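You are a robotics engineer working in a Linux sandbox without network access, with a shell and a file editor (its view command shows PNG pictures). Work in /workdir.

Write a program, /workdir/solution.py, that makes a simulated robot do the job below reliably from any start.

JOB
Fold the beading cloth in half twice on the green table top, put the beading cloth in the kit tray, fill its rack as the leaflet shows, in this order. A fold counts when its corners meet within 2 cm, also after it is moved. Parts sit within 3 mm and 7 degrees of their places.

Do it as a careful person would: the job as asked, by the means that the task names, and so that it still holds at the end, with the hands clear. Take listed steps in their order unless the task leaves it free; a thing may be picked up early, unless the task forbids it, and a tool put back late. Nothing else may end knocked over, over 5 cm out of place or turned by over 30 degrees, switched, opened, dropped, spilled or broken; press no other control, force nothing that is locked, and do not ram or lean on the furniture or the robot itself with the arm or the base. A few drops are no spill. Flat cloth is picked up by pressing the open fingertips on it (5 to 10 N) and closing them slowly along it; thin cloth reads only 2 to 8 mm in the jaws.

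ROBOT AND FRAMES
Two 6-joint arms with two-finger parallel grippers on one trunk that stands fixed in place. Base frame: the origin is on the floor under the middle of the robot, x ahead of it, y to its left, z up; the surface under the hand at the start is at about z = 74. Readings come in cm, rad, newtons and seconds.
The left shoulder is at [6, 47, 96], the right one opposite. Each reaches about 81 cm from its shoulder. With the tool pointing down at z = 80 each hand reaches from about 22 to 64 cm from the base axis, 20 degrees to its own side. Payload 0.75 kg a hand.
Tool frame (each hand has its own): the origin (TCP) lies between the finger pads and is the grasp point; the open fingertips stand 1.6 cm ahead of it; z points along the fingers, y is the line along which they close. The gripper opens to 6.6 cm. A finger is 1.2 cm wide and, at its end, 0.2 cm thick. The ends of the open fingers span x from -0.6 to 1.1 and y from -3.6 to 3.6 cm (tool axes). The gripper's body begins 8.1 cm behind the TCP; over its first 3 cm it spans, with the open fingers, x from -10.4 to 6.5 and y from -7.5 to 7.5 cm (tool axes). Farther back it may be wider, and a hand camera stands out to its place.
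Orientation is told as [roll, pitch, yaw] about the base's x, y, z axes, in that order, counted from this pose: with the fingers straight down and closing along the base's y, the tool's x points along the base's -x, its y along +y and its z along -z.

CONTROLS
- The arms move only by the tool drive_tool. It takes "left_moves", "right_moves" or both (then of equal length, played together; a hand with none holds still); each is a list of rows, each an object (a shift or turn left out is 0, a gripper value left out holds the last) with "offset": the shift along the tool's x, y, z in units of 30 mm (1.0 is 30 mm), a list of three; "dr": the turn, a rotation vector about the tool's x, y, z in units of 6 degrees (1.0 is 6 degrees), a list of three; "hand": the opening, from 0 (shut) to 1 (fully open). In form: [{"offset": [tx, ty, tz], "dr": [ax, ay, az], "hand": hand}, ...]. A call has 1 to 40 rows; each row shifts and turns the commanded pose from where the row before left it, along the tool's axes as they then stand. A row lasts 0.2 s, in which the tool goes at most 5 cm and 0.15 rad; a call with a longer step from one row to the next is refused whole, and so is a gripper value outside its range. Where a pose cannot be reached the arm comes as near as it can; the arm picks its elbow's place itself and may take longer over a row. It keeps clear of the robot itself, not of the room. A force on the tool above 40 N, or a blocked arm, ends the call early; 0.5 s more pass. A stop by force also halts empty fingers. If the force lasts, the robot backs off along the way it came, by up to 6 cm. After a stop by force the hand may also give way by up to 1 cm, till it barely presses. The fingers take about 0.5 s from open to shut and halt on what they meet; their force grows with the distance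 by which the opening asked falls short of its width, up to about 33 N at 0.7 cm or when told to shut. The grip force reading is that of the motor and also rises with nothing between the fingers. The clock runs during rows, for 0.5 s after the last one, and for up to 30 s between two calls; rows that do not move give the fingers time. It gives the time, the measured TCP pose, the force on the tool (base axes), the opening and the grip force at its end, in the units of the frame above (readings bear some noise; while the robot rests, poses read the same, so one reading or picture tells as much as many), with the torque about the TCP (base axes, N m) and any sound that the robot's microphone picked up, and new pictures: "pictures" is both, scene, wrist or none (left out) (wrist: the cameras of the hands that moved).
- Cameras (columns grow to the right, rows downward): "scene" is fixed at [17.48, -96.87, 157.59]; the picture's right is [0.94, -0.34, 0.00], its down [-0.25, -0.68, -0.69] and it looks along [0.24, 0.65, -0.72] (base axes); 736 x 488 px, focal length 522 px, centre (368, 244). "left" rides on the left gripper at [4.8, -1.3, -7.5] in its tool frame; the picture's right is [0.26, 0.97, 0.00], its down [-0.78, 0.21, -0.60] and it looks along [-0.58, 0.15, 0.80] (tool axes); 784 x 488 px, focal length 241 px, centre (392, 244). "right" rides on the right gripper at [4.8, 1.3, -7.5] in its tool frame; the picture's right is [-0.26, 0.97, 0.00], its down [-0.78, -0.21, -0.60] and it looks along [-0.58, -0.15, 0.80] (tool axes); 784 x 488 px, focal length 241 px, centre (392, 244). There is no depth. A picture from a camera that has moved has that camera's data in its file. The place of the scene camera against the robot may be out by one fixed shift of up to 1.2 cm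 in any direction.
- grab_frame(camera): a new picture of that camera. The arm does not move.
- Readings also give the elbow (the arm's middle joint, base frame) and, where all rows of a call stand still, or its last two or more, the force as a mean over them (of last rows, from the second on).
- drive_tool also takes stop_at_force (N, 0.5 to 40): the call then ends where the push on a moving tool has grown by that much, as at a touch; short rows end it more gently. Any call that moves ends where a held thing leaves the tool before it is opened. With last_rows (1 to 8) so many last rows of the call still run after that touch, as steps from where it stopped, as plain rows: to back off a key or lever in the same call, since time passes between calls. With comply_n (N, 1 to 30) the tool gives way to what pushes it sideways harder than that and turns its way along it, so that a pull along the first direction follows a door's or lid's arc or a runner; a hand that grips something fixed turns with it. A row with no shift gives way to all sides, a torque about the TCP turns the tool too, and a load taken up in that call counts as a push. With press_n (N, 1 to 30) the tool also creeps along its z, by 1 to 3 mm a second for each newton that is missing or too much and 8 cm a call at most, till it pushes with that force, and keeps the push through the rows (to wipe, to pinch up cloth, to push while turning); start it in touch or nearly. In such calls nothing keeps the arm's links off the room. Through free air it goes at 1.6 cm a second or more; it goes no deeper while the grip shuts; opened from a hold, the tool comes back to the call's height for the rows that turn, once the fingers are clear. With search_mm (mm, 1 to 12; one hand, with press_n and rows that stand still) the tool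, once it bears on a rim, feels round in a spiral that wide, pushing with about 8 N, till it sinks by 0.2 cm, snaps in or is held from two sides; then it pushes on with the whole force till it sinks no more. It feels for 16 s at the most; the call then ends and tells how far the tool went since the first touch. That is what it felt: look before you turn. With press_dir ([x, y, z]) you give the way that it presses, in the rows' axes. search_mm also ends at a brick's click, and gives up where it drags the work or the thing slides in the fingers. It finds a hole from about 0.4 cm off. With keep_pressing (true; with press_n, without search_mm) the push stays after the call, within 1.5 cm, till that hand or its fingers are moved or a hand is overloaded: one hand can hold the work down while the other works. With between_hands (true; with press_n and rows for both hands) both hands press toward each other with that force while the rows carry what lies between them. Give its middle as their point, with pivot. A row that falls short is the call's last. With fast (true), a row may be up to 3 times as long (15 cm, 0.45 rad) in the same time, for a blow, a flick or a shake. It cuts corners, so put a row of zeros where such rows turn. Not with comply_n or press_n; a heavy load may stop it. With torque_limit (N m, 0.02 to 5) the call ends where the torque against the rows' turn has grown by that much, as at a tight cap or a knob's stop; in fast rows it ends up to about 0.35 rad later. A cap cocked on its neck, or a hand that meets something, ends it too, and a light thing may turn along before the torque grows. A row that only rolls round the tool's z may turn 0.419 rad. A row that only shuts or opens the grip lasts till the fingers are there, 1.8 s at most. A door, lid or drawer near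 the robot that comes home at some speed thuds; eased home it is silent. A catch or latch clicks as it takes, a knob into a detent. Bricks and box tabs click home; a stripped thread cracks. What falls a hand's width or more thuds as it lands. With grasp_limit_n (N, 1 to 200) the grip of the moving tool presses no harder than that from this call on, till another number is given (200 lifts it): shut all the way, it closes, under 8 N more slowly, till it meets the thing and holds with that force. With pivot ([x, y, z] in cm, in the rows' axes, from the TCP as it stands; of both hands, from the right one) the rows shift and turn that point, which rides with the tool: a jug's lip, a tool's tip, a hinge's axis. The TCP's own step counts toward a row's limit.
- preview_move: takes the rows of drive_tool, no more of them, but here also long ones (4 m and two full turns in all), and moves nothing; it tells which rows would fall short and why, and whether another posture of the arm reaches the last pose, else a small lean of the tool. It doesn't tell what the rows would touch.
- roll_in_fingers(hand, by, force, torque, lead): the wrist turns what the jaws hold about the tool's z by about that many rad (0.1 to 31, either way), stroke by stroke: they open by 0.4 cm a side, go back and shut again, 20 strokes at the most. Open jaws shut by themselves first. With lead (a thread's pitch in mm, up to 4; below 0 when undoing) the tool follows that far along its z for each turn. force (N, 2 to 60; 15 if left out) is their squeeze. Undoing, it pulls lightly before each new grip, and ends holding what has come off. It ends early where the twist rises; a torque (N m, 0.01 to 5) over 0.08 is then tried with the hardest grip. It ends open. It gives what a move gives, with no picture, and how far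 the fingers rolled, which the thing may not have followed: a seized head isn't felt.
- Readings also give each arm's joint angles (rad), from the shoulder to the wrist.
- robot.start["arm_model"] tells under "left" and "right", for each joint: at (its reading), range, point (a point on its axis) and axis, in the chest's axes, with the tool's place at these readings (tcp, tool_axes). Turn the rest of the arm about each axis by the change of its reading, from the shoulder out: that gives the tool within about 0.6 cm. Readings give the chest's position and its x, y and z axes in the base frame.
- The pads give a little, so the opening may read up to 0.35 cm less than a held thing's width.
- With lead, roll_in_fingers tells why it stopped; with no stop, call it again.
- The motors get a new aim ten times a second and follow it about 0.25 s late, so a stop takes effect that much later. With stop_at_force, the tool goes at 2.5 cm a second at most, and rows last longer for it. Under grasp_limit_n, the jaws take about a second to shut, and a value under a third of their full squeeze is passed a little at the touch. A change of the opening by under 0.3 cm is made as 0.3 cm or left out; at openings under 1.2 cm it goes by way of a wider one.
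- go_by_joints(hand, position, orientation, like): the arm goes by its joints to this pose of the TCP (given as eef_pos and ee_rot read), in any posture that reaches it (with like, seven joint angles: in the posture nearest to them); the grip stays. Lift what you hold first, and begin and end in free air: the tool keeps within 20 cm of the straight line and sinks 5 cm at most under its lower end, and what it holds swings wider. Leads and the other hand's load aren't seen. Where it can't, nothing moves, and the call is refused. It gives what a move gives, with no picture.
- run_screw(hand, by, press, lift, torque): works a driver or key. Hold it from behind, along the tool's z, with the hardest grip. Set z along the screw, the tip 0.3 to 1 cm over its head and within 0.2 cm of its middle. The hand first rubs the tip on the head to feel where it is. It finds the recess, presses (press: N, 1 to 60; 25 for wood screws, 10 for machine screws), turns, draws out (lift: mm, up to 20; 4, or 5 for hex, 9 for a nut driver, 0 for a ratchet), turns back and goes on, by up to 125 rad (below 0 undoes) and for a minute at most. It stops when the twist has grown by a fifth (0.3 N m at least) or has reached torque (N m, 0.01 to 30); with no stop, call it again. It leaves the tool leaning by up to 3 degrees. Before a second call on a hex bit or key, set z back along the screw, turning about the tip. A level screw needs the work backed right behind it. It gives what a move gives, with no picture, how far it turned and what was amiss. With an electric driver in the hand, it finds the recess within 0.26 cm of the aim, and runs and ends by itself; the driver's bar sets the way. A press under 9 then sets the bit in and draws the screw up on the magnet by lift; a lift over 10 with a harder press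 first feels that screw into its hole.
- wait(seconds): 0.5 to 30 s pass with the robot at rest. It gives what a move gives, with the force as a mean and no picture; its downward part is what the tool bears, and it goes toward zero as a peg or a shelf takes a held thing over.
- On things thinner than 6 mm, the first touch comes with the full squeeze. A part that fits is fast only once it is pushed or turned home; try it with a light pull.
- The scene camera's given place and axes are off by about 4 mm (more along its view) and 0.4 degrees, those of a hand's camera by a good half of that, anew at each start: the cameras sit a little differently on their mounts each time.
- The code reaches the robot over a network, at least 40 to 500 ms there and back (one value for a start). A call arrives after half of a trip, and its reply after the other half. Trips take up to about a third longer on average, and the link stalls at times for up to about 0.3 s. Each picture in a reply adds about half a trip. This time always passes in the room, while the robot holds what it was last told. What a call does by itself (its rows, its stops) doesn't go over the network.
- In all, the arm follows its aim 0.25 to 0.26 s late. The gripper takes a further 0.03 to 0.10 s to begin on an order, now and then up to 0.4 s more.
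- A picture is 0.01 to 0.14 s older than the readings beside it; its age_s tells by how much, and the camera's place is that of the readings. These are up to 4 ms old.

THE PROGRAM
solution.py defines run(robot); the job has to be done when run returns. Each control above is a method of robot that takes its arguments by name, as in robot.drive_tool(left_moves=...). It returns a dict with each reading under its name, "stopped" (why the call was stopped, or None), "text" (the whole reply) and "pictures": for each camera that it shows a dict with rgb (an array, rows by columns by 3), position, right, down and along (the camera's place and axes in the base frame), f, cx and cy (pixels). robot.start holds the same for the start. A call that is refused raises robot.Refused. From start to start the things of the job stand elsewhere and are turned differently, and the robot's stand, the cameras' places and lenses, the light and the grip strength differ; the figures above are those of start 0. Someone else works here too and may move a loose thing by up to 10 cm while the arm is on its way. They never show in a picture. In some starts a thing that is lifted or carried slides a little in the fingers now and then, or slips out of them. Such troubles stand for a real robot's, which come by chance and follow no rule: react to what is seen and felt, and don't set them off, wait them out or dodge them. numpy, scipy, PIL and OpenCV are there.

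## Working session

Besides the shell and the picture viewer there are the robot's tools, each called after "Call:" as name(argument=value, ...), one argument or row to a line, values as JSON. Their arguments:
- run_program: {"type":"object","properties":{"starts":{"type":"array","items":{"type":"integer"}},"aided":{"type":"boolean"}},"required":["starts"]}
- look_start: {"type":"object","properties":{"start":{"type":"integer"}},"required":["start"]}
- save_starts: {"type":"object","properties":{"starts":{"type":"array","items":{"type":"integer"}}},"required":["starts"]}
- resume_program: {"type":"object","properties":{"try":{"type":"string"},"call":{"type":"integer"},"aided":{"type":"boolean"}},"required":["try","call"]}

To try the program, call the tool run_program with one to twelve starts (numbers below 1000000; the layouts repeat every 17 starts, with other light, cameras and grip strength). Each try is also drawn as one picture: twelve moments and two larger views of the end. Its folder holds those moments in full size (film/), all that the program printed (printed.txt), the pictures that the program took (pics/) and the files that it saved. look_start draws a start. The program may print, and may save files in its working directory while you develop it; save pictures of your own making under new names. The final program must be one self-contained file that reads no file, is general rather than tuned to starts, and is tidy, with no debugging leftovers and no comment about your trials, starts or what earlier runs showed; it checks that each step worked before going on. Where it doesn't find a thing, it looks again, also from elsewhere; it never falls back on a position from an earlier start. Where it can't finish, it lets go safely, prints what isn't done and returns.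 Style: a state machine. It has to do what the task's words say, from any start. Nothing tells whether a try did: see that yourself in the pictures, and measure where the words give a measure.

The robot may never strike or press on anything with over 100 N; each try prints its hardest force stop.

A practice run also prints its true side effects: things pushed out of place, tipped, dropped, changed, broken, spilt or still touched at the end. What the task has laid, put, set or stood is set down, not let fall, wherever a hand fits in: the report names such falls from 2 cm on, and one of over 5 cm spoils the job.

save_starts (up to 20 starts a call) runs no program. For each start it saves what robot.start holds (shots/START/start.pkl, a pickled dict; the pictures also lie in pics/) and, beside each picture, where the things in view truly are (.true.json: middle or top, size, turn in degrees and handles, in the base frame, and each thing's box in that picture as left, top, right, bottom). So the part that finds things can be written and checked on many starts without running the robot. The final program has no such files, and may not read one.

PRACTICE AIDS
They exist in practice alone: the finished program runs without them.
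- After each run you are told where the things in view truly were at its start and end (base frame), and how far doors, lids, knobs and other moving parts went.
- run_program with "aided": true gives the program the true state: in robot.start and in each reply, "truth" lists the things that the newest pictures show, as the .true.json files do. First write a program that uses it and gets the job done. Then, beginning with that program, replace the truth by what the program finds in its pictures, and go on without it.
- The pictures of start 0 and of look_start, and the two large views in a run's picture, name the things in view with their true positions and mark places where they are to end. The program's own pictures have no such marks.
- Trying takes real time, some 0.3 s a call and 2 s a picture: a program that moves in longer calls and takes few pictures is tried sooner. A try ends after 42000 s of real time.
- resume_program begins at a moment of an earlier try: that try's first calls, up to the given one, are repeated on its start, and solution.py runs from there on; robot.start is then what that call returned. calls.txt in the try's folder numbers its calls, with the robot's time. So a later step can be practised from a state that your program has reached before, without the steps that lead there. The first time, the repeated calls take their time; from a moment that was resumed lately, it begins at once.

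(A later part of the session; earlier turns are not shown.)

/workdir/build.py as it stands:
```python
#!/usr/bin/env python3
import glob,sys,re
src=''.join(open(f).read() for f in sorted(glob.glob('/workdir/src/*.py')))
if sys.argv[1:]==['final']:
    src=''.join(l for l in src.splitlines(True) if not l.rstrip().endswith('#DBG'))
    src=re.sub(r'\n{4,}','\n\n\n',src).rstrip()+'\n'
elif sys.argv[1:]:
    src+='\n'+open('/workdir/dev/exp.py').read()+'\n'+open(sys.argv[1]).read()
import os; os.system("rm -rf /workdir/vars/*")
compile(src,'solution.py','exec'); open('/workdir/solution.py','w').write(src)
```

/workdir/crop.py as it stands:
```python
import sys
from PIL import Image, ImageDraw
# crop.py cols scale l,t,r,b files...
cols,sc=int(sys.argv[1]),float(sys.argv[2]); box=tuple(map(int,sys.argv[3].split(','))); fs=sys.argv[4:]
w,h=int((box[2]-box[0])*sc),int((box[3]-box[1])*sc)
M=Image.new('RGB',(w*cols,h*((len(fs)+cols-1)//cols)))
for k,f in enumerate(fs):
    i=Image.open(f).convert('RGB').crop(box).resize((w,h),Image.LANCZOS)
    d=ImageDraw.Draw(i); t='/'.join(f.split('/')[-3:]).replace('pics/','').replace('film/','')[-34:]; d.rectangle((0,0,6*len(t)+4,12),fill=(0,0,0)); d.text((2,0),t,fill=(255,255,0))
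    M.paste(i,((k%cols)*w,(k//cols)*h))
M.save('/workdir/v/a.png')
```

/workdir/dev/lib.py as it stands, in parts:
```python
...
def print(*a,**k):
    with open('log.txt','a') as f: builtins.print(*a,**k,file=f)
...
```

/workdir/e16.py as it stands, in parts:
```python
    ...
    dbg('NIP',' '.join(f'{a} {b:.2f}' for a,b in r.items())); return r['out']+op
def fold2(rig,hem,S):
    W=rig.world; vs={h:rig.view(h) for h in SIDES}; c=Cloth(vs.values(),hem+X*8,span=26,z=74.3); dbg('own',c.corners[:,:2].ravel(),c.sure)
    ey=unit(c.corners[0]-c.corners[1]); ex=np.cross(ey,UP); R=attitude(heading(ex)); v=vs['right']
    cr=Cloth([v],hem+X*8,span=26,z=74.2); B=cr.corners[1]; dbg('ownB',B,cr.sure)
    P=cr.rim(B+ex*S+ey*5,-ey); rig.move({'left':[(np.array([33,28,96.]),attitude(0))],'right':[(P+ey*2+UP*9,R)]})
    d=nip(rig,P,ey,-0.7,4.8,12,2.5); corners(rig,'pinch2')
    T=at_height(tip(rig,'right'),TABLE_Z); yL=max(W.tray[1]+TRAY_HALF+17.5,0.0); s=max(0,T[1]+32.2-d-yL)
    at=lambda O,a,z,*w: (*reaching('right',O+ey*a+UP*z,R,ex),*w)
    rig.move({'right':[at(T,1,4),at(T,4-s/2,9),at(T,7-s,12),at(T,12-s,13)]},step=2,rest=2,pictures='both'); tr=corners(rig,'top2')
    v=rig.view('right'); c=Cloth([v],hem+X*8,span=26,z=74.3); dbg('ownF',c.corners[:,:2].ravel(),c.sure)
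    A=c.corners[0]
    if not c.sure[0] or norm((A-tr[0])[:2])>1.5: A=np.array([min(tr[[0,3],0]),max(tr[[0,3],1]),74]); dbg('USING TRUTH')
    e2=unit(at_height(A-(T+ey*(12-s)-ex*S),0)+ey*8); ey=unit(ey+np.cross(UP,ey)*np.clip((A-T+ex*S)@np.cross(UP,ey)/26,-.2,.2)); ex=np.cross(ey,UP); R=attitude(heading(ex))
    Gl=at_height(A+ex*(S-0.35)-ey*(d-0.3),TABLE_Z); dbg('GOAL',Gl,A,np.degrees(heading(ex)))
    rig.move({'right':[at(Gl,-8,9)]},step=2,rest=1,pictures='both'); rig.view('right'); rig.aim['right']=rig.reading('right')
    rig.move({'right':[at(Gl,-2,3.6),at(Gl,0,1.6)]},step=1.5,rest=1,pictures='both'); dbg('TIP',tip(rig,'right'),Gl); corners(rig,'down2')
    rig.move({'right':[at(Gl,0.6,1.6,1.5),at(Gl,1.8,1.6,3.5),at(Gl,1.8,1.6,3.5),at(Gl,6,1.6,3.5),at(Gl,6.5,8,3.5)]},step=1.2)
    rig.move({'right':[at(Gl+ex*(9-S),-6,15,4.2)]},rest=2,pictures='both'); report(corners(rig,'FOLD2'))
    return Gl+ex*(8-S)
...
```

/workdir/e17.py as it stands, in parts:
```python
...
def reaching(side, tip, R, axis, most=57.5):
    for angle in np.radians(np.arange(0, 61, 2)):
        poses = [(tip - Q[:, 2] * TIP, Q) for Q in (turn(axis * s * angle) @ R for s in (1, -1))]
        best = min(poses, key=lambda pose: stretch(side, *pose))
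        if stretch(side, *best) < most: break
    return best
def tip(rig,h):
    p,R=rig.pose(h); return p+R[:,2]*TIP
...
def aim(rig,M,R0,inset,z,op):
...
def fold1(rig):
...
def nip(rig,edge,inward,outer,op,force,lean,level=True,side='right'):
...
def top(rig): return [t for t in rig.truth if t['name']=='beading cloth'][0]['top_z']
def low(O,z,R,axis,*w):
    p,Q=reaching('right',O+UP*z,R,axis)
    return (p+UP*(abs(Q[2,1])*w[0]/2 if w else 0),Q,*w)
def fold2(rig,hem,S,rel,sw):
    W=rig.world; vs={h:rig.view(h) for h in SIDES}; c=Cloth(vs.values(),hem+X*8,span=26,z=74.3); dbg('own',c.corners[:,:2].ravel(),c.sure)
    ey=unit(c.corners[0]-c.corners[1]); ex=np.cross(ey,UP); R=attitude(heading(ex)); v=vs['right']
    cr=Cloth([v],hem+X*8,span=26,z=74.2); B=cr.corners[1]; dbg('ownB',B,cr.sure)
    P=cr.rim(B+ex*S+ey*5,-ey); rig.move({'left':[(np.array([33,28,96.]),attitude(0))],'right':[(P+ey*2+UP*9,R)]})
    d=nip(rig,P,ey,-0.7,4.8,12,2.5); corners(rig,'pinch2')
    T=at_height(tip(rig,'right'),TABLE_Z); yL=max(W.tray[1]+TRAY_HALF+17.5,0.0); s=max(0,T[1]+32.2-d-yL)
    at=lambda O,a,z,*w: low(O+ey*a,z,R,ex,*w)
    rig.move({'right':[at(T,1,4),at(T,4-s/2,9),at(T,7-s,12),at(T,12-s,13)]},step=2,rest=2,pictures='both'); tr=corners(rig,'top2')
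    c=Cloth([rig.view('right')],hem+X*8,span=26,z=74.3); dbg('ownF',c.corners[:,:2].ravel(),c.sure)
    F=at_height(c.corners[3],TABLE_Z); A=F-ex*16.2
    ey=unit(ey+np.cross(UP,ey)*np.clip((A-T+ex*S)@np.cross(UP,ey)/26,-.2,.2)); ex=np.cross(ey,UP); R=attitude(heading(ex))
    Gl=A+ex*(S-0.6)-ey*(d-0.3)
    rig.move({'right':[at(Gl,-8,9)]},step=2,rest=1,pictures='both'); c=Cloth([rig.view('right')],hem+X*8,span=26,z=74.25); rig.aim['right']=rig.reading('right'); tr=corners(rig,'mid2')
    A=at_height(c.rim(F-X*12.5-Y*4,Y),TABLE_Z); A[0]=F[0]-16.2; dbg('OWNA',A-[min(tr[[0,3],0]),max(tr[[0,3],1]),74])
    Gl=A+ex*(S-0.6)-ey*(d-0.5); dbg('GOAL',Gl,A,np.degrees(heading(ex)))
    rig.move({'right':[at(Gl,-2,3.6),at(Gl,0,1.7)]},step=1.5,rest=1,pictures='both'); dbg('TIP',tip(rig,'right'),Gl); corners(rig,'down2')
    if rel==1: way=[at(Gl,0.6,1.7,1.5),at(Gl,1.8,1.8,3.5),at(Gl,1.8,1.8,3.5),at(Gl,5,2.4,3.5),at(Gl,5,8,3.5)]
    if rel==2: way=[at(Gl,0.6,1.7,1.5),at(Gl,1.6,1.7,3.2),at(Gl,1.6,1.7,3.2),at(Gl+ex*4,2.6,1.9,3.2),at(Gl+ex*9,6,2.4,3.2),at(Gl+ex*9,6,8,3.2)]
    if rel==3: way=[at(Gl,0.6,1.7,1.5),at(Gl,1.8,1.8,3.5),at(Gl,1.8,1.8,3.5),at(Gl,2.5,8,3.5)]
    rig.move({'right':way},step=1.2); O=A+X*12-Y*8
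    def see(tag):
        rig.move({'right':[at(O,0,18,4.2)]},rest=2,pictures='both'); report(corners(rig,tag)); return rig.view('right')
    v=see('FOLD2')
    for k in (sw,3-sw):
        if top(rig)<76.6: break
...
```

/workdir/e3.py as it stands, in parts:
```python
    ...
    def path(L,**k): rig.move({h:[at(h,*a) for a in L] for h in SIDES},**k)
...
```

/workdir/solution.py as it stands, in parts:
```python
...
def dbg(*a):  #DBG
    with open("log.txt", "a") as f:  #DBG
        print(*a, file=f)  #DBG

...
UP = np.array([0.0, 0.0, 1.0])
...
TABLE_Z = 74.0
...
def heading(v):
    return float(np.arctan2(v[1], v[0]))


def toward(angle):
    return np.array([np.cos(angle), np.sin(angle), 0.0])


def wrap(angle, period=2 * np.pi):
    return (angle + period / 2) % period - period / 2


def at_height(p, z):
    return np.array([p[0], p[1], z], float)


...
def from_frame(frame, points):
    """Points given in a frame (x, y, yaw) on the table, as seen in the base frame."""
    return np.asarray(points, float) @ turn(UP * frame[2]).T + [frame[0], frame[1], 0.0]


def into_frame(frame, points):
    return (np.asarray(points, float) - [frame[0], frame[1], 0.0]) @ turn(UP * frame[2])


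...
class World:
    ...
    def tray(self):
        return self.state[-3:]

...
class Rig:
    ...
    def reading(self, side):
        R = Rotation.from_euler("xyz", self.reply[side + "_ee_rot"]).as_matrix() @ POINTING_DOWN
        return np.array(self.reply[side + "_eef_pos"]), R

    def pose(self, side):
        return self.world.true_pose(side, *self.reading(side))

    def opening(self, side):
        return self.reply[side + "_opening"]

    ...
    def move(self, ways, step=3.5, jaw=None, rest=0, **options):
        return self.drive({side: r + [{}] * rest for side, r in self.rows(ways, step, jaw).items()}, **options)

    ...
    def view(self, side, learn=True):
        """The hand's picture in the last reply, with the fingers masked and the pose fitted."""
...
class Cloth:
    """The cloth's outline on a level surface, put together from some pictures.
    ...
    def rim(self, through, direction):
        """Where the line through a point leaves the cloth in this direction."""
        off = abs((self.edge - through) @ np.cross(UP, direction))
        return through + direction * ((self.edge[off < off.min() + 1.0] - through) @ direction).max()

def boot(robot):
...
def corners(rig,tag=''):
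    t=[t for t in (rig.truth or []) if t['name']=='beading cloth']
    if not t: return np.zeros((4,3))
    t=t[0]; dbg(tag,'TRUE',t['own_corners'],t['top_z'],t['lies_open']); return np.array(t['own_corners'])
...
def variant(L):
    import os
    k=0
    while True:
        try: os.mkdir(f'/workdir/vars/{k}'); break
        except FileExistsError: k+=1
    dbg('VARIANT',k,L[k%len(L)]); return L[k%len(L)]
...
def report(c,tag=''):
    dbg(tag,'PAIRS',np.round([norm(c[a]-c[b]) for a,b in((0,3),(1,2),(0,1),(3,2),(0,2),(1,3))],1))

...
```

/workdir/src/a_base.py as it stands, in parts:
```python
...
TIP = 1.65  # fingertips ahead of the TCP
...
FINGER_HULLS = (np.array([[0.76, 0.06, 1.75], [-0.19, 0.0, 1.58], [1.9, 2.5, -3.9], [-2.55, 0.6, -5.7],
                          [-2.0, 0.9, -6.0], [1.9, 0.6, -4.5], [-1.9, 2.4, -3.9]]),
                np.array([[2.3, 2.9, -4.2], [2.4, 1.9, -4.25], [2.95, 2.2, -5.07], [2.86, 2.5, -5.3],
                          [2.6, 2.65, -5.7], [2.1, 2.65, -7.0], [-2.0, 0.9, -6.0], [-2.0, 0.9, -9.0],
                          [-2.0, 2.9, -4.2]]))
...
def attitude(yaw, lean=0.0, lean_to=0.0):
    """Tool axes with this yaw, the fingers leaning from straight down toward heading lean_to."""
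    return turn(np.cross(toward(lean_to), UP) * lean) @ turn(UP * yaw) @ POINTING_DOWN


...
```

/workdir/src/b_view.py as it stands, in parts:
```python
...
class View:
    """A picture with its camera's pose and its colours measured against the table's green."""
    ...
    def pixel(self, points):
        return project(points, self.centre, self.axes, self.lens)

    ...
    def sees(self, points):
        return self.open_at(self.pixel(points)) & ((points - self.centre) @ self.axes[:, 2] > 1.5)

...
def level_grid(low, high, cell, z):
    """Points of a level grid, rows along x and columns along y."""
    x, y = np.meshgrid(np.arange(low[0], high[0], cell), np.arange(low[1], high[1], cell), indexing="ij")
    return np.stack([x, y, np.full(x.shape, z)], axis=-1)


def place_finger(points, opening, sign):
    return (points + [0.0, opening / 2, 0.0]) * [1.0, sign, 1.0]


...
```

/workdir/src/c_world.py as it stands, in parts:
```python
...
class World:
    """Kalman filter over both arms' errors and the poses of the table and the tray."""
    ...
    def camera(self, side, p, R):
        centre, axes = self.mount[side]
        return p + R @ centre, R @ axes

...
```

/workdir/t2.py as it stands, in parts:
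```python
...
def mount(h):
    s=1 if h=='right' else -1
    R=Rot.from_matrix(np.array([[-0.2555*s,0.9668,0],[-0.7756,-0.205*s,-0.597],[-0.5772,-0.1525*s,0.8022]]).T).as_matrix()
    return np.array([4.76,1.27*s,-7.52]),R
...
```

```bash
cd /workdir; cat > t15.py <<'E'
import sys; sys.path.insert(0,'dev'); from load import *
pic=dict(f=241.,cx=392,cy=244,position=[0,0,0],right=[1,0,0],down=[0,1,0],along=[0,0,1],rgb=np.zeros((488,784,3),np.uint8))
def cover(side,p,R,op,pts):
    W=World(); v=View(pic); v.centre,v.axes=W.mount[side]
    for sg in(1,-1):
        for hull in FINGER_HULLS: cv2.fillConvexPoly(v.blind,cv2.convexHull(np.round(v.pixel(place_finger(hull,op,sg))).astype(np.int32)),1)
    v.blind=cv2.dilate(v.blind,np.ones((5,5),np.uint8)); v.centre,v.axes=W.camera(side,p,R); return v.sees(pts)
if __name__=='__main__':
  for op,z,yaw in((6.6,18,0),(0,18,0),(6.6,18,-0.26),(0,22,0)):
    g=level_grid((-14,-24),(22,25),2.0,0.); s=cover('right',np.array([0,0,z+TIP]),attitude(yaw),op,g)
    print(op,z,yaw,'rows x=-14..20, columns y=-24..24'); print('\n'.join(f'{g[i,0,0]:4.0f} '+''.join('#' if c else '.' for c in r) for i,r in enumerate(s)))
E
python3 t15.py | pr -4 -t -l 200 -w 150
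```

```text
6.6 18 0 rows x=-14..20, columns y=- 0 18 0 rows x=-14..20, columns y=-24 6.6 18 -0.26 rows x=-14..20, columns 0 22 0 rows x=-14..20, columns y=-24
 -14 ###......................	      -14 ###......................	   -14 #########................        -14 #####....................
 -12 #######..................	      -12 #######..................	   -12 ###########..............        -12 ########.................
 -10 ###########..............	      -10 ###########..............	   -10 #############............        -10 ############.............
  -8 ###############..........	       -8 ###############..........	    -8 ##############...........       	 -8 ################.........
  -6 ###################......	       -6 ###################......	    -6 ################.........       	 -6 ####################.....
  -4 ######################...	       -4 ######################...	    -4 ##################.......       	 -4 ########################.
  -2 #########################	       -2 #########################	    -2 ####################.....       	 -2 #########################
   0 #########################	     	0 #########################	     0 #####################....       	  0 #########################
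   2 #########################	     	2 #########################	     2 #######################..       	  2 #########################
   4 #########################	     	4 #########################	     4 ......###################       	  4 #########################
   6 #########################	     	6 #########################	     6 ......###################       	  6 #########################
   8 ###....#########..#######	     	8 #########...#############	     8 .....####################       	  8 #########################
  10 ......##########.....####	       10 #######.......###########	    10 ....###########.#########       	 10 #########...#############
  12 ......##########........#	       12 ####...........##########	    12 ..#############...#######       	 12 ######........###########
  14 .....############........	       14 ##..............#########	    14 .##############....######       	 14 ####...........##########
  16 .....############........	       16 ....................#####	    16 ###############......####       	 16 #...............#########
  18 ....#############........	       18 .....................####	    18 ###############.......###       	 18 .....................####
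  20 ...###############.......	       20 .....................####	    20 ###############.........#       	 20 ......................###
```

```bash
cd /workdir; cat > vv.py <<'E'
import sys,glob,re,pickle,cv2
# vv.py RUN TAG starts..: write the right-hand view dumped at the call that TAG follows, print its path
for s in sys.argv[3:]:
    L=open(f'runs/{sys.argv[1]}_start{s}/log.txt').read().splitlines()
    for tag in sys.argv[2].split(','):
        for k in [i for i,l in enumerate(L) if l.startswith(tag+' TRUE')][:1]:
            n=int(re.findall(r'(?m)^  \[(\d+)\]','\n'.join(L[:k]))[-1]); d=pickle.load(open(f'runs/{sys.argv[1]}_start{s}/v{n:03d}_right.pkl','rb'))
            cv2.imwrite(f'v/{tag}_{s}.png',d['pic']['rgb'][...,::-1]); print(f'v/{tag}_{s}.png')
E
python3 crop.py 6 0.85 230,0,530,230 $(python3 vv.py 024 FOLD2,SW1,SW2 34 44 45 46 38 35 36 39 48 40)
```

```text
(no output)
```

View /workdir/v/a.png

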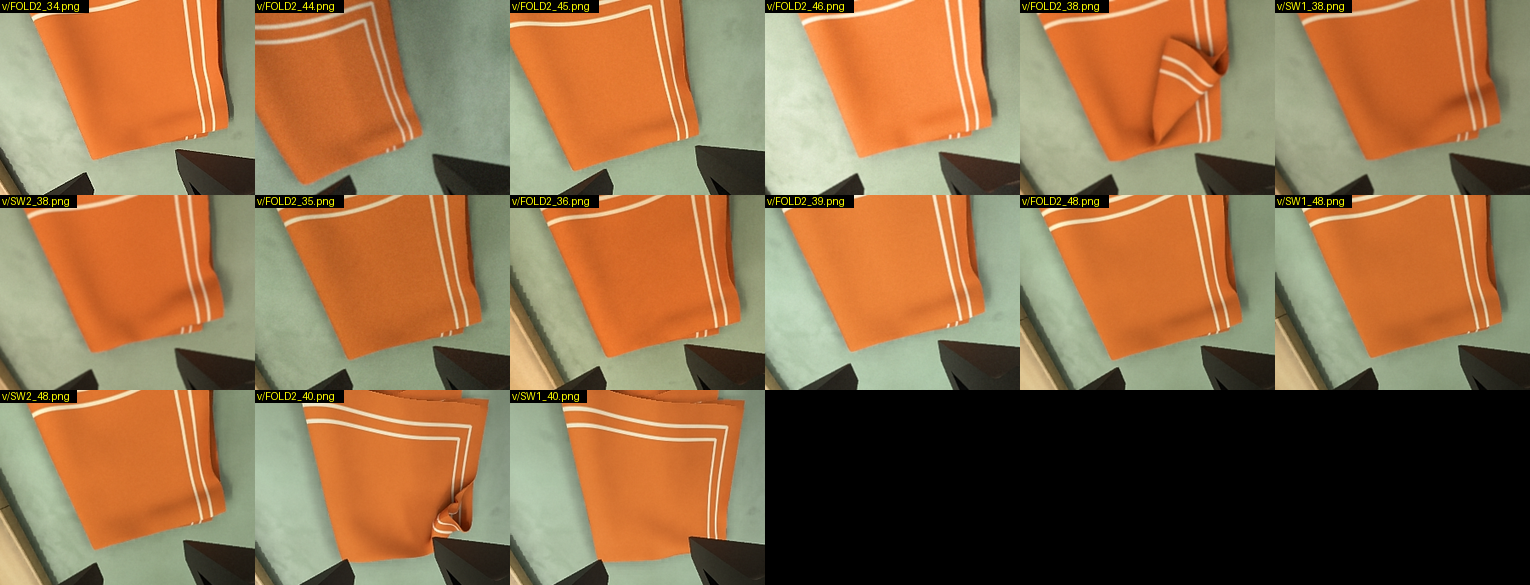

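```bash
cd /workdir
python3 - <<'E'
s=open('e17.py').read()
s=s[:s.index("    if rel==1")].replace("def fold2(rig,hem,S,rel,sw)","def fold2(rig,hem,S)").replace("Gl=A+ex*(S-0.6)-ey*(d-0.5)","Gl=A+ex*(S+0.05)-ey*(d-0.65)")
s+='''    rig.move({'right':[at(Gl,0.6,1.7,1.5),at(Gl,1.8,1.8,3.5),at(Gl,1.8,1.8,3.5),at(Gl,2.5,8,3.5)]},step=1.2)
    c=see(rig,A+X*8-Y*8,'FOLD2')
    if top(rig)>76.9:
        A=at_height(c.corners[0],TABLE_Z); P=lambda u,w,z: low(A+c.ahead*u-c.left*w,z,R,ex,0); way=[(6.5,7.5,1.8),(13,2,1.8),(18,-2,2.4)]
        rig.move({'right':[P(*way[0][:2],7),P(*way[0])]},step=2.5,jaw=0,rest=1); rig.aim['right']=rig.reading('right')
        rig.move({'right':[P(*w) for w in way[1:]]+[P(*way[-1][:2],8)]},step=1.5); c=see(rig,c.centre,'SW1')
    return c
def see(rig,O,tag):
    rig.move({'right':[(*reaching('right',at_height(O-X*0.5,TABLE_Z+18),attitude(0.26),X),6.6)]},rest=2,pictures='both'); report(corners(rig,tag))
    c=Cloth([rig.view('right')],O,span=22,z=74.8); dbg('ownQ',c.corners[:,:2].ravel(),c.sure,c.size,c.area); return c
NIPS=dict(a=(4.0,12,6,True),b=(3.3,12,7,True),m=(4.6,12,5,True),v=(4.2,12,7.5,False),u=(5.2,12,4.5,True))
def bite(rig,c,k):
    ex,ey=c.ahead,c.left; d=nip(rig,c.rim(c.centre,-ey),ey,-0.8,*NIPS[k]); p,R=rig.pose('right')
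    rig.move({'right':[(p+UP*1.0,R),(p+UP*2.2,R)]},step=1.0,rest=3,pictures='wrist'); dbg('BITE',k,rig.opening('right'),'z %.1f'%(tip(rig,'right')[2]-74)); corners(rig,'up_'+k); return d
def drop(rig,c,k):
    p,R=rig.pose('right'); p=at_height(p,TABLE_Z+TIP+0.9); ey=c.left
    rig.move({'right':[(p,R),(p-ey*0.4,R,1.6),(p-ey*1.2,R,3.4),(p-ey*1.8+UP*1,R,4.6),(p-ey*2+UP*7,R,4.6)]},step=1.0)
    return see(rig,c.centre,'after_'+k)
def carry(rig,c,d):
    W=rig.world; tx,ty=toward(W.tray[2]),toward(W.tray[2]+np.pi/2); ex=c.ahead; T=at_height(tip(rig,'right'),TABLE_Z)
    def w(p,z,a,lean=0.35,*o):
        R=attitude(a,lean,a+np.pi/2); return (p+UP*z-R[:,2]*TIP,R,*o)
    E=from_frame(W.tray,[20,-9.0+d,TABLE_Z]); K=E+ty*17+tx*0.5; a=np.clip(wrap(heading(K-T)+np.pi/2),-0.6,0.6); a0=W.tray[2]
    rig.move({'right':[w(T,4,heading(ex)),w(T+(K-T)*0.4,7,a*0.6),w(K,7,a*0.4)]},step=2,rest=1,pictures='both'); report(corners(rig,'carry'))
    rig.move({'right':[w(E+ty*10,6.5,a0),w(E+ty*4,5,a0)]},step=2,rest=1); rig.aim['right']=rig.reading('right')
    rig.move({'right':[w(E,2.2,a0,0.2)]},step=1.5,rest=1,pictures='both'); report(corners(rig,'over'))
    rig.move({'right':[w(E-ty*0.3,2.0,a0,.2,1.6),w(E-ty*1.0,2.0,a0,.2,3.4),w(E-ty*2,4,a0,.2,4),w(E-ty*3,9,a0,.2,4)]},step=1.2)
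    see(rig,from_frame(W.tray,[20,0,74]),'END'); dbg('INTRAY',into_frame(W.tray,corners(rig))[:,:2].ravel())
def main(robot):
    V=variant(['mva','vma','mba','bva','avb','mab','vab','amb','bam','abm','abv','bmv'])
    rig=boot(robot); hem=fold1(rig); c=fold2(rig,hem,9.2)
    for k in V[:2]: bite(rig,c,k); c=drop(rig,c,k)
    for k in V[2]+'b':
        d=bite(rig,c,k)
        if rig.opening('right')<0.6: break
        c=drop(rig,c,k)
    else: return
    carry(rig,c,d)
'''
open('e18.py','w').write(s)
E
./build.py e18.py && python3 -c "import ast;ast.parse(open('solution.py').read())"
```

```text
(no output)
```

Call:
run_program(
  starts=[34,35,36,37,39,40,41,44,45,46,47,48],
  aided=true,
)

```text
start 34: the program ran to its end; ended at 152 s after 64 calls; force stops 0; side effects: none; picture: runs/025_start34/film.png
truly, at the start (base frame, cm): beading cloth middle [44.0, -3.5, 74.1], its own corners [[25.8, 11.6, 74.1], [28.9, -20.6, 74.1], [61.1, -18.0, 74.1], [58.0, 14.2, 74.1]], 100% lying open; green table top top [54.5, -2.0, 74.0], turned -90.0 degrees; kit tray top [50.0, -35.5, 74.5], turned -90.0 degrees; sample tube middle [43.9, 29.5, 77.2], turned -24.0 degrees; sample tube middle [60.3, 28.6, 77.2], turned 61.0 degrees; sample tube middle [33.1, 22.4, 77.2], turned 148.0 degrees; needle case middle [43.4, 19.3, 77.2], turned -96.0 degrees; thread bobbin middle [27.0, 18.9, 75.1], turned 99.0 degrees; thread bobbin middle [48.9, 23.3, 75.1], turned 152.0 degrees; beeswax cake middle [55.8, 21.7, 75.7], turned -166.0 degrees; kit tray middle [46.0, -35.5, 77.5], turned -90.0 degrees
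truly, at the end (base frame, cm): beading cloth middle [48.9, -36.3, 75.0], its own corners [[41.2, -28.1, 74.7], [41.4, -28.5, 74.9], [40.1, -30.4, 75.3], [41.7, -28.3, 74.6]], 28% lying open; green table top top [54.5, -2.0, 74.0], turned -90.0 degrees; kit tray top [50.0, -35.5, 74.5], turned -90.0 degrees; sample tube middle [43.9, 29.5, 77.2], turned -24.0 degrees; sample tube middle [60.3, 28.6, 77.2], turned 61.0 degrees; sample tube middle [33.1, 22.4, 77.2], turned 148.0 degrees; needle case middle [43.4, 19.3, 77.2], turned -96.0 degrees; thread bobbin middle [27.0, 18.9, 75.1], turned 99.0 degrees; thread bobbin middle [48.9, 23.3, 75.1], turned 152.0 degrees; beeswax cake middle [55.8, 21.7, 75.7], turned -166.0 degrees; kit tray middle [46.0, -35.5, 77.5], turned -90.0 degrees; leaflet middle [74.0, -37.3, 87.3], turned -91.0 degrees

start 35: the program ran to its end; ended at 129 s after 56 calls; force stops 0; side effects: none; picture: runs/025_start35/film.png
truly, at the start (base frame, cm): beading cloth middle [43.1, -0.8, 74.1], its own corners [[25.3, 14.8, 74.1], [27.6, -17.5, 74.1], [59.9, -15.7, 74.1], [57.5, 16.5, 74.1]], 100% lying open; green table top top [54.5, -2.0, 74.0], turned -90.0 degrees; kit tray top [50.0, -35.5, 74.5], turned -90.0 degrees; sample tube middle [45.4, 28.0, 77.2], turned -21.0 degrees; sample tube middle [46.6, 37.7, 77.2], turned -137.0 degrees; sample tube middle [60.1, 34.9, 77.2], turned 57.0 degrees; needle case middle [29.8, 27.4, 77.2], turned -75.0 degrees; thread bobbin middle [39.8, 34.6, 75.1], turned -140.0 degrees; thread bobbin middle [30.2, 40.5, 75.1], turned 169.0 degrees; beeswax cake middle [35.4, 22.7, 75.7], turned -44.0 degrees; kit tray middle [46.0, -35.5, 77.5], turned -90.0 degrees
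truly, at the end (base frame, cm): beading cloth middle [49.9, -36.0, 75.0], its own corners [[42.2, -27.5, 74.8], [42.7, -28.0, 74.9], [39.9, -32.1, 74.6], [42.6, -28.0, 74.6]], 29% lying open; green table top top [54.5, -2.0, 74.0], turned -90.0 degrees; kit tray top [50.0, -35.5, 74.5], turned -90.0 degrees; sample tube middle [45.4, 28.0, 77.2], turned -21.0 degrees; sample tube middle [46.6, 37.7, 77.2], turned -137.0 degrees; sample tube middle [60.1, 34.9, 77.2], turned 57.0 degrees; needle case middle [29.8, 27.4, 77.2], turned -75.0 degrees; thread bobbin middle [39.8, 34.6, 75.1], turned -140.0 degrees; thread bobbin middle [30.2, 40.5, 75.1], turned 169.0 degrees; beeswax cake middle [35.4, 22.7, 75.7], turned -44.0 degrees; kit tray middle [46.0, -35.5, 77.5], turned -90.0 degrees; leaflet middle [74.1, -39.2, 87.3], turned -89.0 degrees

start 36: the program ran to its end; ended at 174 s after 63 calls; force stops 0; side effects: none; picture: runs/025_start36/film.png
truly, at the start (base frame, cm): beading cloth middle [38.9, 1.9, 74.1], its own corners [[21.8, 18.2, 74.1], [22.9, -14.2, 74.1], [55.2, -13.7, 74.1], [54.1, 18.6, 74.1]], 100% lying open; green table top top [49.5, 3.0, 74.0], turned -90.0 degrees; kit tray top [45.0, -30.5, 74.5], turned -90.0 degrees; sample tube middle [32.9, 26.0, 77.2], turned 72.0 degrees; sample tube middle [52.4, 30.8, 77.2], turned -77.0 degrees; sample tube middle [32.3, 40.4, 77.2], turned -54.0 degrees; needle case middle [37.2, 35.8, 77.2], turned -64.0 degrees; thread bobbin middle [37.5, 29.0, 75.1], turned 85.0 degrees; thread bobbin middle [44.9, 41.6, 75.1], turned 65.0 degrees; beeswax cake middle [36.6, 55.4, 75.7], turned 62.0 degrees; kit tray middle [41.0, -30.5, 77.5], turned -90.0 degrees
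truly, at the end (base frame, cm): beading cloth middle [36.7, -4.4, 74.5], its own corners [[34.8, 6.8, 74.3], [35.0, 6.4, 74.4], [34.1, 5.5, 74.6], [34.5, 5.9, 74.1]], 27% lying open; green table top top [49.5, 3.0, 74.0], turned -90.0 degrees; kit tray top [45.0, -30.5, 74.5], turned -90.0 degrees; sample tube middle [32.9, 26.0, 77.2], turned 72.0 degrees; sample tube middle [52.4, 30.8, 77.2], turned -77.0 degrees; sample tube middle [32.3, 40.4, 77.2], turned -54.0 degrees; needle case middle [37.2, 35.8, 77.2], turned -64.0 degrees; thread bobbin middle [37.5, 29.0, 75.1], turned 85.0 degrees; thread bobbin middle [44.9, 41.6, 75.1], turned 65.0 degrees; beeswax cake middle [36.6, 55.4, 75.7], turned 62.0 degrees; kit tray middle [41.0, -30.5, 77.5], turned -90.0 degrees; leaflet middle [69.4, -31.2, 87.3], turned -91.0 degrees

start 37: the program ran to its end; ended at 159 s after 68 calls; force stops 0; side effects: none; picture: runs/025_start37/film.png
truly, at the start (base frame, cm): beading cloth middle [45.4, -3.2, 74.1], its own corners [[26.7, 11.4, 74.1], [30.9, -20.7, 74.1], [63.0, -17.2, 74.1], [58.8, 14.9, 74.1]], 100% lying open; green table top top [54.5, -2.0, 74.0], turned -90.0 degrees; kit tray top [50.0, -35.5, 74.5], turned -90.0 degrees; sample tube middle [42.2, 32.1, 77.2], turned 40.0 degrees; sample tube middle [35.0, 19.2, 77.2], turned -174.0 degrees; sample tube middle [40.8, 19.1, 77.2], turned 44.0 degrees; needle case middle [33.6, 35.0, 77.2], turned -117.0 degrees; thread bobbin middle [35.0, 44.6, 75.1], turned 138.0 degrees; thread bobbin middle [48.4, 41.5, 75.1], turned -67.0 degrees; beeswax cake middle [30.6, 26.5, 75.7], turned -24.0 degrees; kit tray middle [46.0, -35.5, 77.5], turned -90.0 degrees
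truly, at the end (base frame, cm): beading cloth middle [48.9, -36.4, 75.0], its own corners [[40.1, -29.2, 74.8], [40.7, -29.3, 74.9], [38.6, -33.7, 74.6], [40.7, -29.5, 74.6]], 28% lying open; green table top top [54.5, -2.0, 74.0], turned -90.0 degrees; kit tray top [50.0, -35.5, 74.5], turned -90.0 degrees; sample tube middle [42.2, 32.1, 77.2], turned 40.0 degrees; sample tube middle [35.0, 19.2, 77.2], turned -174.0 degrees; sample tube middle [40.8, 19.1, 77.2], turned 44.0 degrees; needle case middle [33.6, 35.0, 77.2], turned -117.0 degrees; thread bobbin middle [35.0, 44.6, 75.1], turned 138.0 degrees; thread bobbin middle [48.4, 41.5, 75.1], turned -67.0 degrees; beeswax cake middle [30.6, 26.5, 75.7], turned -24.0 degrees; kit tray middle [46.0, -35.5, 77.5], turned -90.0 degrees; leaflet middle [74.9, -37.8, 87.3], turned -90.0 degrees

start 39: the program ran to its end; ended at 123 s after 54 calls; force stops 0; side effects: none; picture: runs/025_start39/film.png
truly, at the start (base frame, cm): beading cloth middle [44.7, -4.2, 74.1], its own corners [[28.2, 12.7, 74.1], [28.1, -19.7, 74.1], [60.4, -20.3, 74.1], [60.5, 11.9, 74.1]], 100% lying open; green table top top [54.5, -2.0, 74.0], turned -90.0 degrees; kit tray top [50.0, -35.5, 74.5], turned -90.0 degrees; sample tube middle [61.6, 25.1, 77.2], turned -39.0 degrees; sample tube middle [36.2, 20.5, 77.2], turned -32.0 degrees; sample tube middle [34.7, 45.3, 77.2], turned -157.0 degrees; needle case middle [44.9, 35.3, 77.2], turned -100.0 degrees; thread bobbin middle [27.2, 17.8, 75.1], turned -12.0 degrees; thread bobbin middle [55.8, 37.7, 75.1], turned -144.0 degrees; beeswax cake middle [32.0, 28.9, 75.7], turned 170.0 degrees; kit tray middle [46.0, -35.5, 77.5], turned -90.0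 degrees
truly, at the end (base frame, cm): beading cloth middle [50.0, -36.3, 75.0], its own corners [[42.3, -27.9, 74.8], [42.8, -28.3, 74.9], [42.0, -29.9, 75.1], [42.6, -28.2, 74.6]], 27% lying open; green table top top [54.5, -2.0, 74.0], turned -90.0 degrees; kit tray top [50.0, -35.5, 74.5], turned -90.0 degrees; sample tube middle [61.6, 25.1, 77.2], turned -39.0 degrees; sample tube middle [36.2, 20.5, 77.2], turned -32.0 degrees; sample tube middle [34.7, 45.3, 77.2], turned -157.0 degrees; needle case middle [44.9, 35.3, 77.2], turned -100.0 degrees; thread bobbin middle [27.2, 17.8, 75.1], turned -12.0 degrees; thread bobbin middle [55.8, 37.7, 75.1], turned -144.0 degrees; beeswax cake middle [32.0, 28.9, 75.7], turned 170.0 degrees; kit tray middle [46.0, -35.5, 77.5], turned -90.0 degrees; leaflet middle [74.2, -27.9, 87.3], turned -90.0 degrees

start 40: the program ran to its end; ended at 166 s after 65 calls; force stops 0; side effects: none; picture: runs/025_start40/film.png
truly, at the start (base frame, cm): beading cloth middle [49.6, 0.8, 74.1], its own corners [[32.3, 16.8, 74.1], [33.8, -15.5, 74.1], [66.1, -14.5, 74.1], [64.5, 17.7, 74.1]], 100% lying open; green table top top [59.5, 3.0, 74.0], turned -90.0 degrees; kit tray top [55.0, -30.5, 74.5], turned -90.0 degrees; sample tube middle [60.6, 35.7, 77.2], turned -172.0 degrees; sample tube middle [32.8, 32.9, 77.2], turned -83.0 degrees; sample tube middle [41.4, 51.8, 77.2], turned -52.0 degrees; needle case middle [38.1, 35.2, 77.2], turned -90.0 degrees; thread bobbin middle [56.8, 44.3, 75.1], turned 25.0 degrees; thread bobbin middle [52.5, 27.3, 75.1], turned -8.0 degrees; beeswax cake middle [34.6, 40.2, 75.7], turned -114.0 degrees; kit tray middle [51.0, -30.5, 77.5], turned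 -90.0 degrees
truly, at the end (base frame, cm): beading cloth middle [54.2, -30.8, 75.1], its own corners [[46.6, -22.2, 74.8], [47.8, -22.2, 74.9], [47.2, -24.1, 75.2], [46.8, -22.4, 74.6]], 26% lying open; green table top top [59.5, 3.0, 74.0], turned -90.0 degrees; kit tray top [55.0, -30.5, 74.5], turned -90.0 degrees; sample tube middle [60.6, 35.7, 77.2], turned -172.0 degrees; sample tube middle [32.8, 32.9, 77.2], turned -83.0 degrees; sample tube middle [41.4, 51.8, 77.2], turned -52.0 degrees; needle case middle [38.1, 35.2, 77.2], turned -90.0 degrees; thread bobbin middle [56.8, 44.3, 75.1], turned 25.0 degrees; thread bobbin middle [52.5, 27.3, 75.1], turned -8.0 degrees; beeswax cake middle [34.6, 40.2, 75.7], turned -114.0 degrees; kit tray middle [51.0, -30.5, 77.5], turned -90.0 degrees; leaflet middle [78.8, -32.4, 87.3], turned -90.0 degrees

start 41: the program ran to its end; ended at 139 s after 60 calls; force stops 0; side effects: none; picture: runs/025_start41/film.png
truly, at the start (base frame, cm): beading cloth middle [46.6, -0.1, 74.1], its own corners [[28.6, 15.4, 74.1], [31.2, -16.9, 74.1], [63.5, -14.9, 74.1], [60.9, 17.3, 74.1]], 100% lying open; green table top top [54.5, -2.0, 74.0], turned -90.0 degrees; kit tray top [50.0, -35.5, 74.5], turned -90.0 degrees; sample tube middle [40.7, 50.4, 77.2], turned -14.0 degrees; sample tube middle [37.3, 21.2, 77.2], turned -54.0 degrees; sample tube middle [32.3, 37.8, 77.2], turned -124.0 degrees; needle case middle [42.7, 29.5, 77.2], turned -59.0 degrees; thread bobbin middle [55.3, 24.5, 75.1], turned -157.0 degrees; thread bobbin middle [45.2, 18.4, 75.1], turned -110.0 degrees; beeswax cake middle [29.3, 24.5, 75.7], turned 165.0 degrees; kit tray middle [46.0, -35.5, 77.5],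 turned -90.0 degrees
truly, at the end (base frame, cm): beading cloth middle [34.6, 0.0, 74.5], its own corners [[26.7, 8.3, 74.2], [27.4, 8.2, 74.4], [26.5, 6.1, 74.6], [26.9, 7.4, 74.1]], 27% lying open; green table top top [54.5, -2.0, 74.0], turned -90.0 degrees; kit tray top [50.0, -35.5, 74.5], turned -90.0 degrees; sample tube middle [40.7, 50.4, 77.2], turned -14.0 degrees; sample tube middle [37.3, 21.2, 77.2], turned -54.0 degrees; sample tube middle [32.3, 37.8, 77.2], turned -124.0 degrees; thread bobbin middle [55.3, 24.5, 75.1], turned -157.0 degrees; thread bobbin middle [45.2, 18.4, 75.1], turned -110.0 degrees; beeswax cake middle [29.3, 24.5, 75.7], turned 165.0 degrees; kit tray middle [46.0, -35.5, 77.5], turned -90.0 degrees

start 44: the program ran to its end; ended at 150 s after 63 calls; force stops 0; side effects: none; picture: runs/025_start44/film.png
truly, at the start (base frame, cm): beading cloth middle [51.6, 9.9, 74.1], its own corners [[33.6, 25.4, 74.1], [36.2, -6.9, 74.1], [68.5, -4.9, 74.1], [65.9, 27.3, 74.1]], 100% lying open; green table top top [59.5, 8.0, 74.0], turned -90.0 degrees; kit tray top [55.0, -25.5, 74.5], turned -90.0 degrees; sample tube middle [44.2, 35.5, 77.2], turned 123.0 degrees; sample tube middle [41.8, 28.5, 77.2], turned 164.0 degrees; sample tube middle [56.7, 31.7, 77.2], turned -134.0 degrees; needle case middle [33.1, 35.3, 77.2], turned -56.0 degrees; thread bobbin middle [35.2, 27.9, 75.1], turned 140.0 degrees; thread bobbin middle [59.7, 55.6, 75.1], turned 47.0 degrees; beeswax cake middle [36.7, 45.4, 75.7], turned -88.0 degrees; kit tray middle [51.0, -25.5, 77.5], turned -90.0 degrees
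truly, at the end (base frame, cm): beading cloth middle [53.4, -25.9, 75.1], its own corners [[44.6, -19.6, 74.7], [44.5, -19.4, 74.9], [44.1, -20.8, 75.2], [45.0, -19.6, 74.6]], 27% lying open; green table top top [59.5, 8.0, 74.0], turned -90.0 degrees; kit tray top [55.0, -25.5, 74.5], turned -90.0 degrees; sample tube middle [44.2, 35.5, 77.2], turned 123.0 degrees; sample tube middle [41.8, 28.5, 77.2], turned 164.0 degrees; sample tube middle [56.7, 31.7, 77.2], turned -134.0 degrees; needle case middle [33.1, 35.3, 77.2], turned -56.0 degrees; thread bobbin middle [35.2, 27.9, 75.1], turned 140.0 degrees; thread bobbin middle [59.7, 55.6, 75.1], turned 47.0 degrees; beeswax cake middle [36.7, 45.4, 75.7], turned -88.0 degrees; kit tray middle [51.0, -25.5, 77.5], turned -90.0 degrees; leaflet middle [79.0, -28.1, 87.3], turned -91.0 degrees

start 45: the program ran to its end; ended at 173 s after 67 calls; force stops 0; side effects: none; picture: runs/025_start45/film.png
truly, at the start (base frame, cm): beading cloth middle [49.6, 0.0, 74.1], its own corners [[32.2, 16.0, 74.1], [33.8, -16.3, 74.1], [66.1, -15.3, 74.1], [64.5, 16.9, 74.1]], 100% lying open; green table top top [59.5, -2.0, 74.0], turned -90.0 degrees; kit tray top [55.0, -35.5, 74.5], turned -90.0 degrees; sample tube middle [58.2, 32.4, 77.2], turned -90.0 degrees; sample tube middle [47.4, 26.0, 77.2], turned 60.0 degrees; sample tube middle [41.1, 42.5, 77.2], turned -151.0 degrees; needle case middle [42.4, 28.0, 77.2], turned -74.0 degrees; thread bobbin middle [36.5, 36.3, 75.1], turned 29.0 degrees; thread bobbin middle [63.4, 44.1, 75.1], turned 97.0 degrees; beeswax cake middle [38.1, 26.0, 75.7], turned -96.0 degrees; kit tray middle [51.0, -35.5, 77.5], turned -90.0 degrees
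truly, at the end (base frame, cm): beading cloth middle [53.0, -36.3, 75.0], its own corners [[44.0, -28.9, 74.7], [44.7, -29.1, 74.9], [43.6, -33.3, 75.3], [44.6, -29.1, 74.6]], 27% lying open; green table top top [59.5, -2.0, 74.0], turned -90.0 degrees; kit tray top [55.0, -35.5, 74.5], turned -90.0 degrees; sample tube middle [58.2, 32.4, 77.2], turned -90.0 degrees; sample tube middle [47.4, 26.0, 77.2], turned 60.0 degrees; sample tube middle [41.1, 42.5, 77.2], turned -151.0 degrees; needle case middle [42.4, 28.0, 77.2], turned -74.0 degrees; thread bobbin middle [36.5, 36.3, 75.1], turned 29.0 degrees; thread bobbin middle [63.4, 44.1, 75.1], turned 97.0 degrees; beeswax cake middle [38.1, 26.0, 75.7], turned -96.0 degrees; kit tray middle [51.0, -35.5, 77.5], turned -90.0 degrees; leaflet middle [79.9, -37.0, 87.3], turned -90.0 degrees

start 46: the program ran to its end; ended at 129 s after 55 calls; force stops 0; side effects: none; picture: runs/025_start46/film.png
truly, at the start (base frame, cm): beading cloth middle [38.5, -6.9, 74.1], its own corners [[20.7, 8.8, 74.1], [22.9, -23.5, 74.1], [55.2, -21.9, 74.1], [53.0, 10.3, 74.1]], 100% lying open; green table top top [49.5, -7.0, 74.0], turned -90.0 degrees; kit tray top [45.0, -40.5, 74.5], turned -90.0 degrees; sample tube middle [52.0, 35.1, 77.2], turned 145.0 degrees; sample tube middle [37.5, 31.7, 77.2], turned -78.0 degrees; sample tube middle [56.3, 22.1, 77.2], turned -84.0 degrees; needle case middle [26.5, 13.1, 77.2], turned -75.0 degrees; thread bobbin middle [36.5, 18.6, 75.1], turned 109.0 degrees; thread bobbin middle [37.9, 14.0, 75.1], turned 4.0 degrees; beeswax cake middle [45.7, 24.8, 75.7], turned 29.0 degrees; kit tray middle [41.0, -40.5, 77.5], turned -90.0 degrees
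truly, at the end (base frame, cm): beading cloth middle [44.0, -40.4, 75.0], its own corners [[35.8, -32.5, 74.8], [35.9, -33.0, 74.9], [34.7, -35.1, 75.3], [36.3, -33.0, 74.6]], 27% lying open; green table top top [49.5, -7.0, 74.0], turned -90.0 degrees; kit tray top [45.0, -40.5, 74.5], turned -90.0 degrees; sample tube middle [52.0, 35.1, 77.2], turned 145.0 degrees; sample tube middle [37.5, 31.7, 77.2], turned -78.0 degrees; sample tube middle [56.3, 22.1, 77.2], turned -84.0 degrees; needle case middle [26.5, 13.1, 77.2], turned -75.0 degrees; thread bobbin middle [36.5, 18.6, 75.1], turned 109.0 degrees; thread bobbin middle [37.9, 14.0, 75.1], turned 4.0 degrees; beeswax cake middle [45.7, 24.8, 75.7], turned 29.0 degrees; kit tray middle [41.0, -40.5, 77.5], turned -90.0 degrees; leaflet middle [69.3, -39.0, 87.3], turned -91.0 degrees

start 47: the program ran to its end; ended at 168 s after 64 calls; force stops 0; side effects: none; picture: runs/025_start47/film.png
truly, at the start (base frame, cm): beading cloth middle [46.6, 9.9, 74.1], its own corners [[28.6, 25.4, 74.1], [31.2, -6.9, 74.1], [63.5, -4.9, 74.1], [60.9, 27.3, 74.1]], 100% lying open; green table top top [54.5, 8.0, 74.0], turned -90.0 degrees; kit tray top [50.0, -25.5, 74.5], turned -90.0 degrees; sample tube middle [63.4, 32.3, 77.2], turned -65.0 degrees; sample tube middle [36.7, 34.4, 77.2], turned 143.0 degrees; sample tube middle [28.7, 40.2, 77.2], turned -104.0 degrees; needle case middle [35.3, 43.7, 77.2], turned -66.0 degrees; thread bobbin middle [43.2, 38.9, 75.1], turned -78.0 degrees; thread bobbin middle [30.2, 34.4, 75.1], turned 158.0 degrees; beeswax cake middle [59.2, 39.1, 75.7], turned -39.0 degrees; kit tray middle [46.0, -25.5, 77.5], turned -90.0 degrees
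truly, at the end (base frame, cm): beading cloth middle [34.0, 2.8, 74.5], its own corners [[26.1, 11.0, 74.2], [26.4, 10.9, 74.4], [25.8, 9.1, 74.6], [26.4, 10.0, 74.1]], 27% lying open; green table top top [54.5, 8.0, 74.0], turned -90.0 degrees; kit tray top [50.0, -25.5, 74.5], turned -90.0 degrees; sample tube middle [63.4, 32.3, 77.2], turned -65.0 degrees; sample tube middle [36.7, 34.4, 77.2], turned 143.0 degrees; sample tube middle [28.7, 40.2, 77.2], turned -104.0 degrees; needle case middle [35.3, 43.7, 77.2], turned -66.0 degrees; thread bobbin middle [43.2, 38.9, 75.1], turned -78.0 degrees; thread bobbin middle [30.2, 34.4, 75.1], turned 158.0 degrees; beeswax cake middle [59.2, 39.1, 75.7], turned -39.0 degrees; kit tray middle [46.0, -25.5, 77.5], turned -90.0 degrees

start 48: the program ran to its end; ended at 158 s after 66 calls; force stops 0; side effects: none; picture: runs/025_start48/film.png
truly, at the start (base frame, cm): beading cloth middle [44.4, 4.0, 74.1], its own corners [[26.0, 18.9, 74.1], [29.6, -13.3, 74.1], [61.8, -10.2, 74.1], [58.1, 21.9, 74.1]], 100% lying open; green table top top [54.5, 3.0, 74.0], turned -90.0 degrees; kit tray top [50.0, -30.5, 74.5], turned -90.0 degrees; sample tube middle [50.7, 27.8, 77.2], turned 141.0 degrees; sample tube middle [29.4, 45.4, 77.2], turned 98.0 degrees; sample tube middle [34.8, 40.0, 77.2], turned -113.0 degrees; needle case middle [32.0, 23.4, 77.2], turned -117.0 degrees; thread bobbin middle [44.7, 44.1, 75.1], turned -136.0 degrees; thread bobbin middle [50.5, 37.8, 75.1], turned 80.0 degrees; beeswax cake middle [37.8, 28.7, 75.7], turned 38.0 degrees; kit tray middle [46.0, -30.5, 77.5], turned -90.0 degrees
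truly, at the end (base frame, cm): beading cloth middle [48.9, -31.1, 75.0], its own corners [[40.2, -23.4, 74.8], [41.0, -23.6, 74.9], [38.9, -28.1, 74.6], [40.5, -24.2, 74.6]], 28% lying open; green table top top [54.5, 3.0, 74.0], turned -90.0 degrees; kit tray top [50.0, -30.5, 74.5], turned -90.0 degrees; sample tube middle [50.7, 27.8, 77.2], turned 141.0 degrees; sample tube middle [29.4, 45.4, 77.2], turned 98.0 degrees; sample tube middle [34.8, 40.0, 77.2], turned -113.0 degrees; needle case middle [32.0, 23.4, 77.2], turned -117.0 degrees; thread bobbin middle [44.7, 44.1, 75.1], turned -136.0 degrees; beeswax cake middle [37.8, 28.7, 75.7], turned 38.0 degrees; kit tray middle [46.0, -30.5, 77.5], turned -90.0 degrees; leaflet middle [74.7, -32.8, 87.3], turned -90.0 degrees
```

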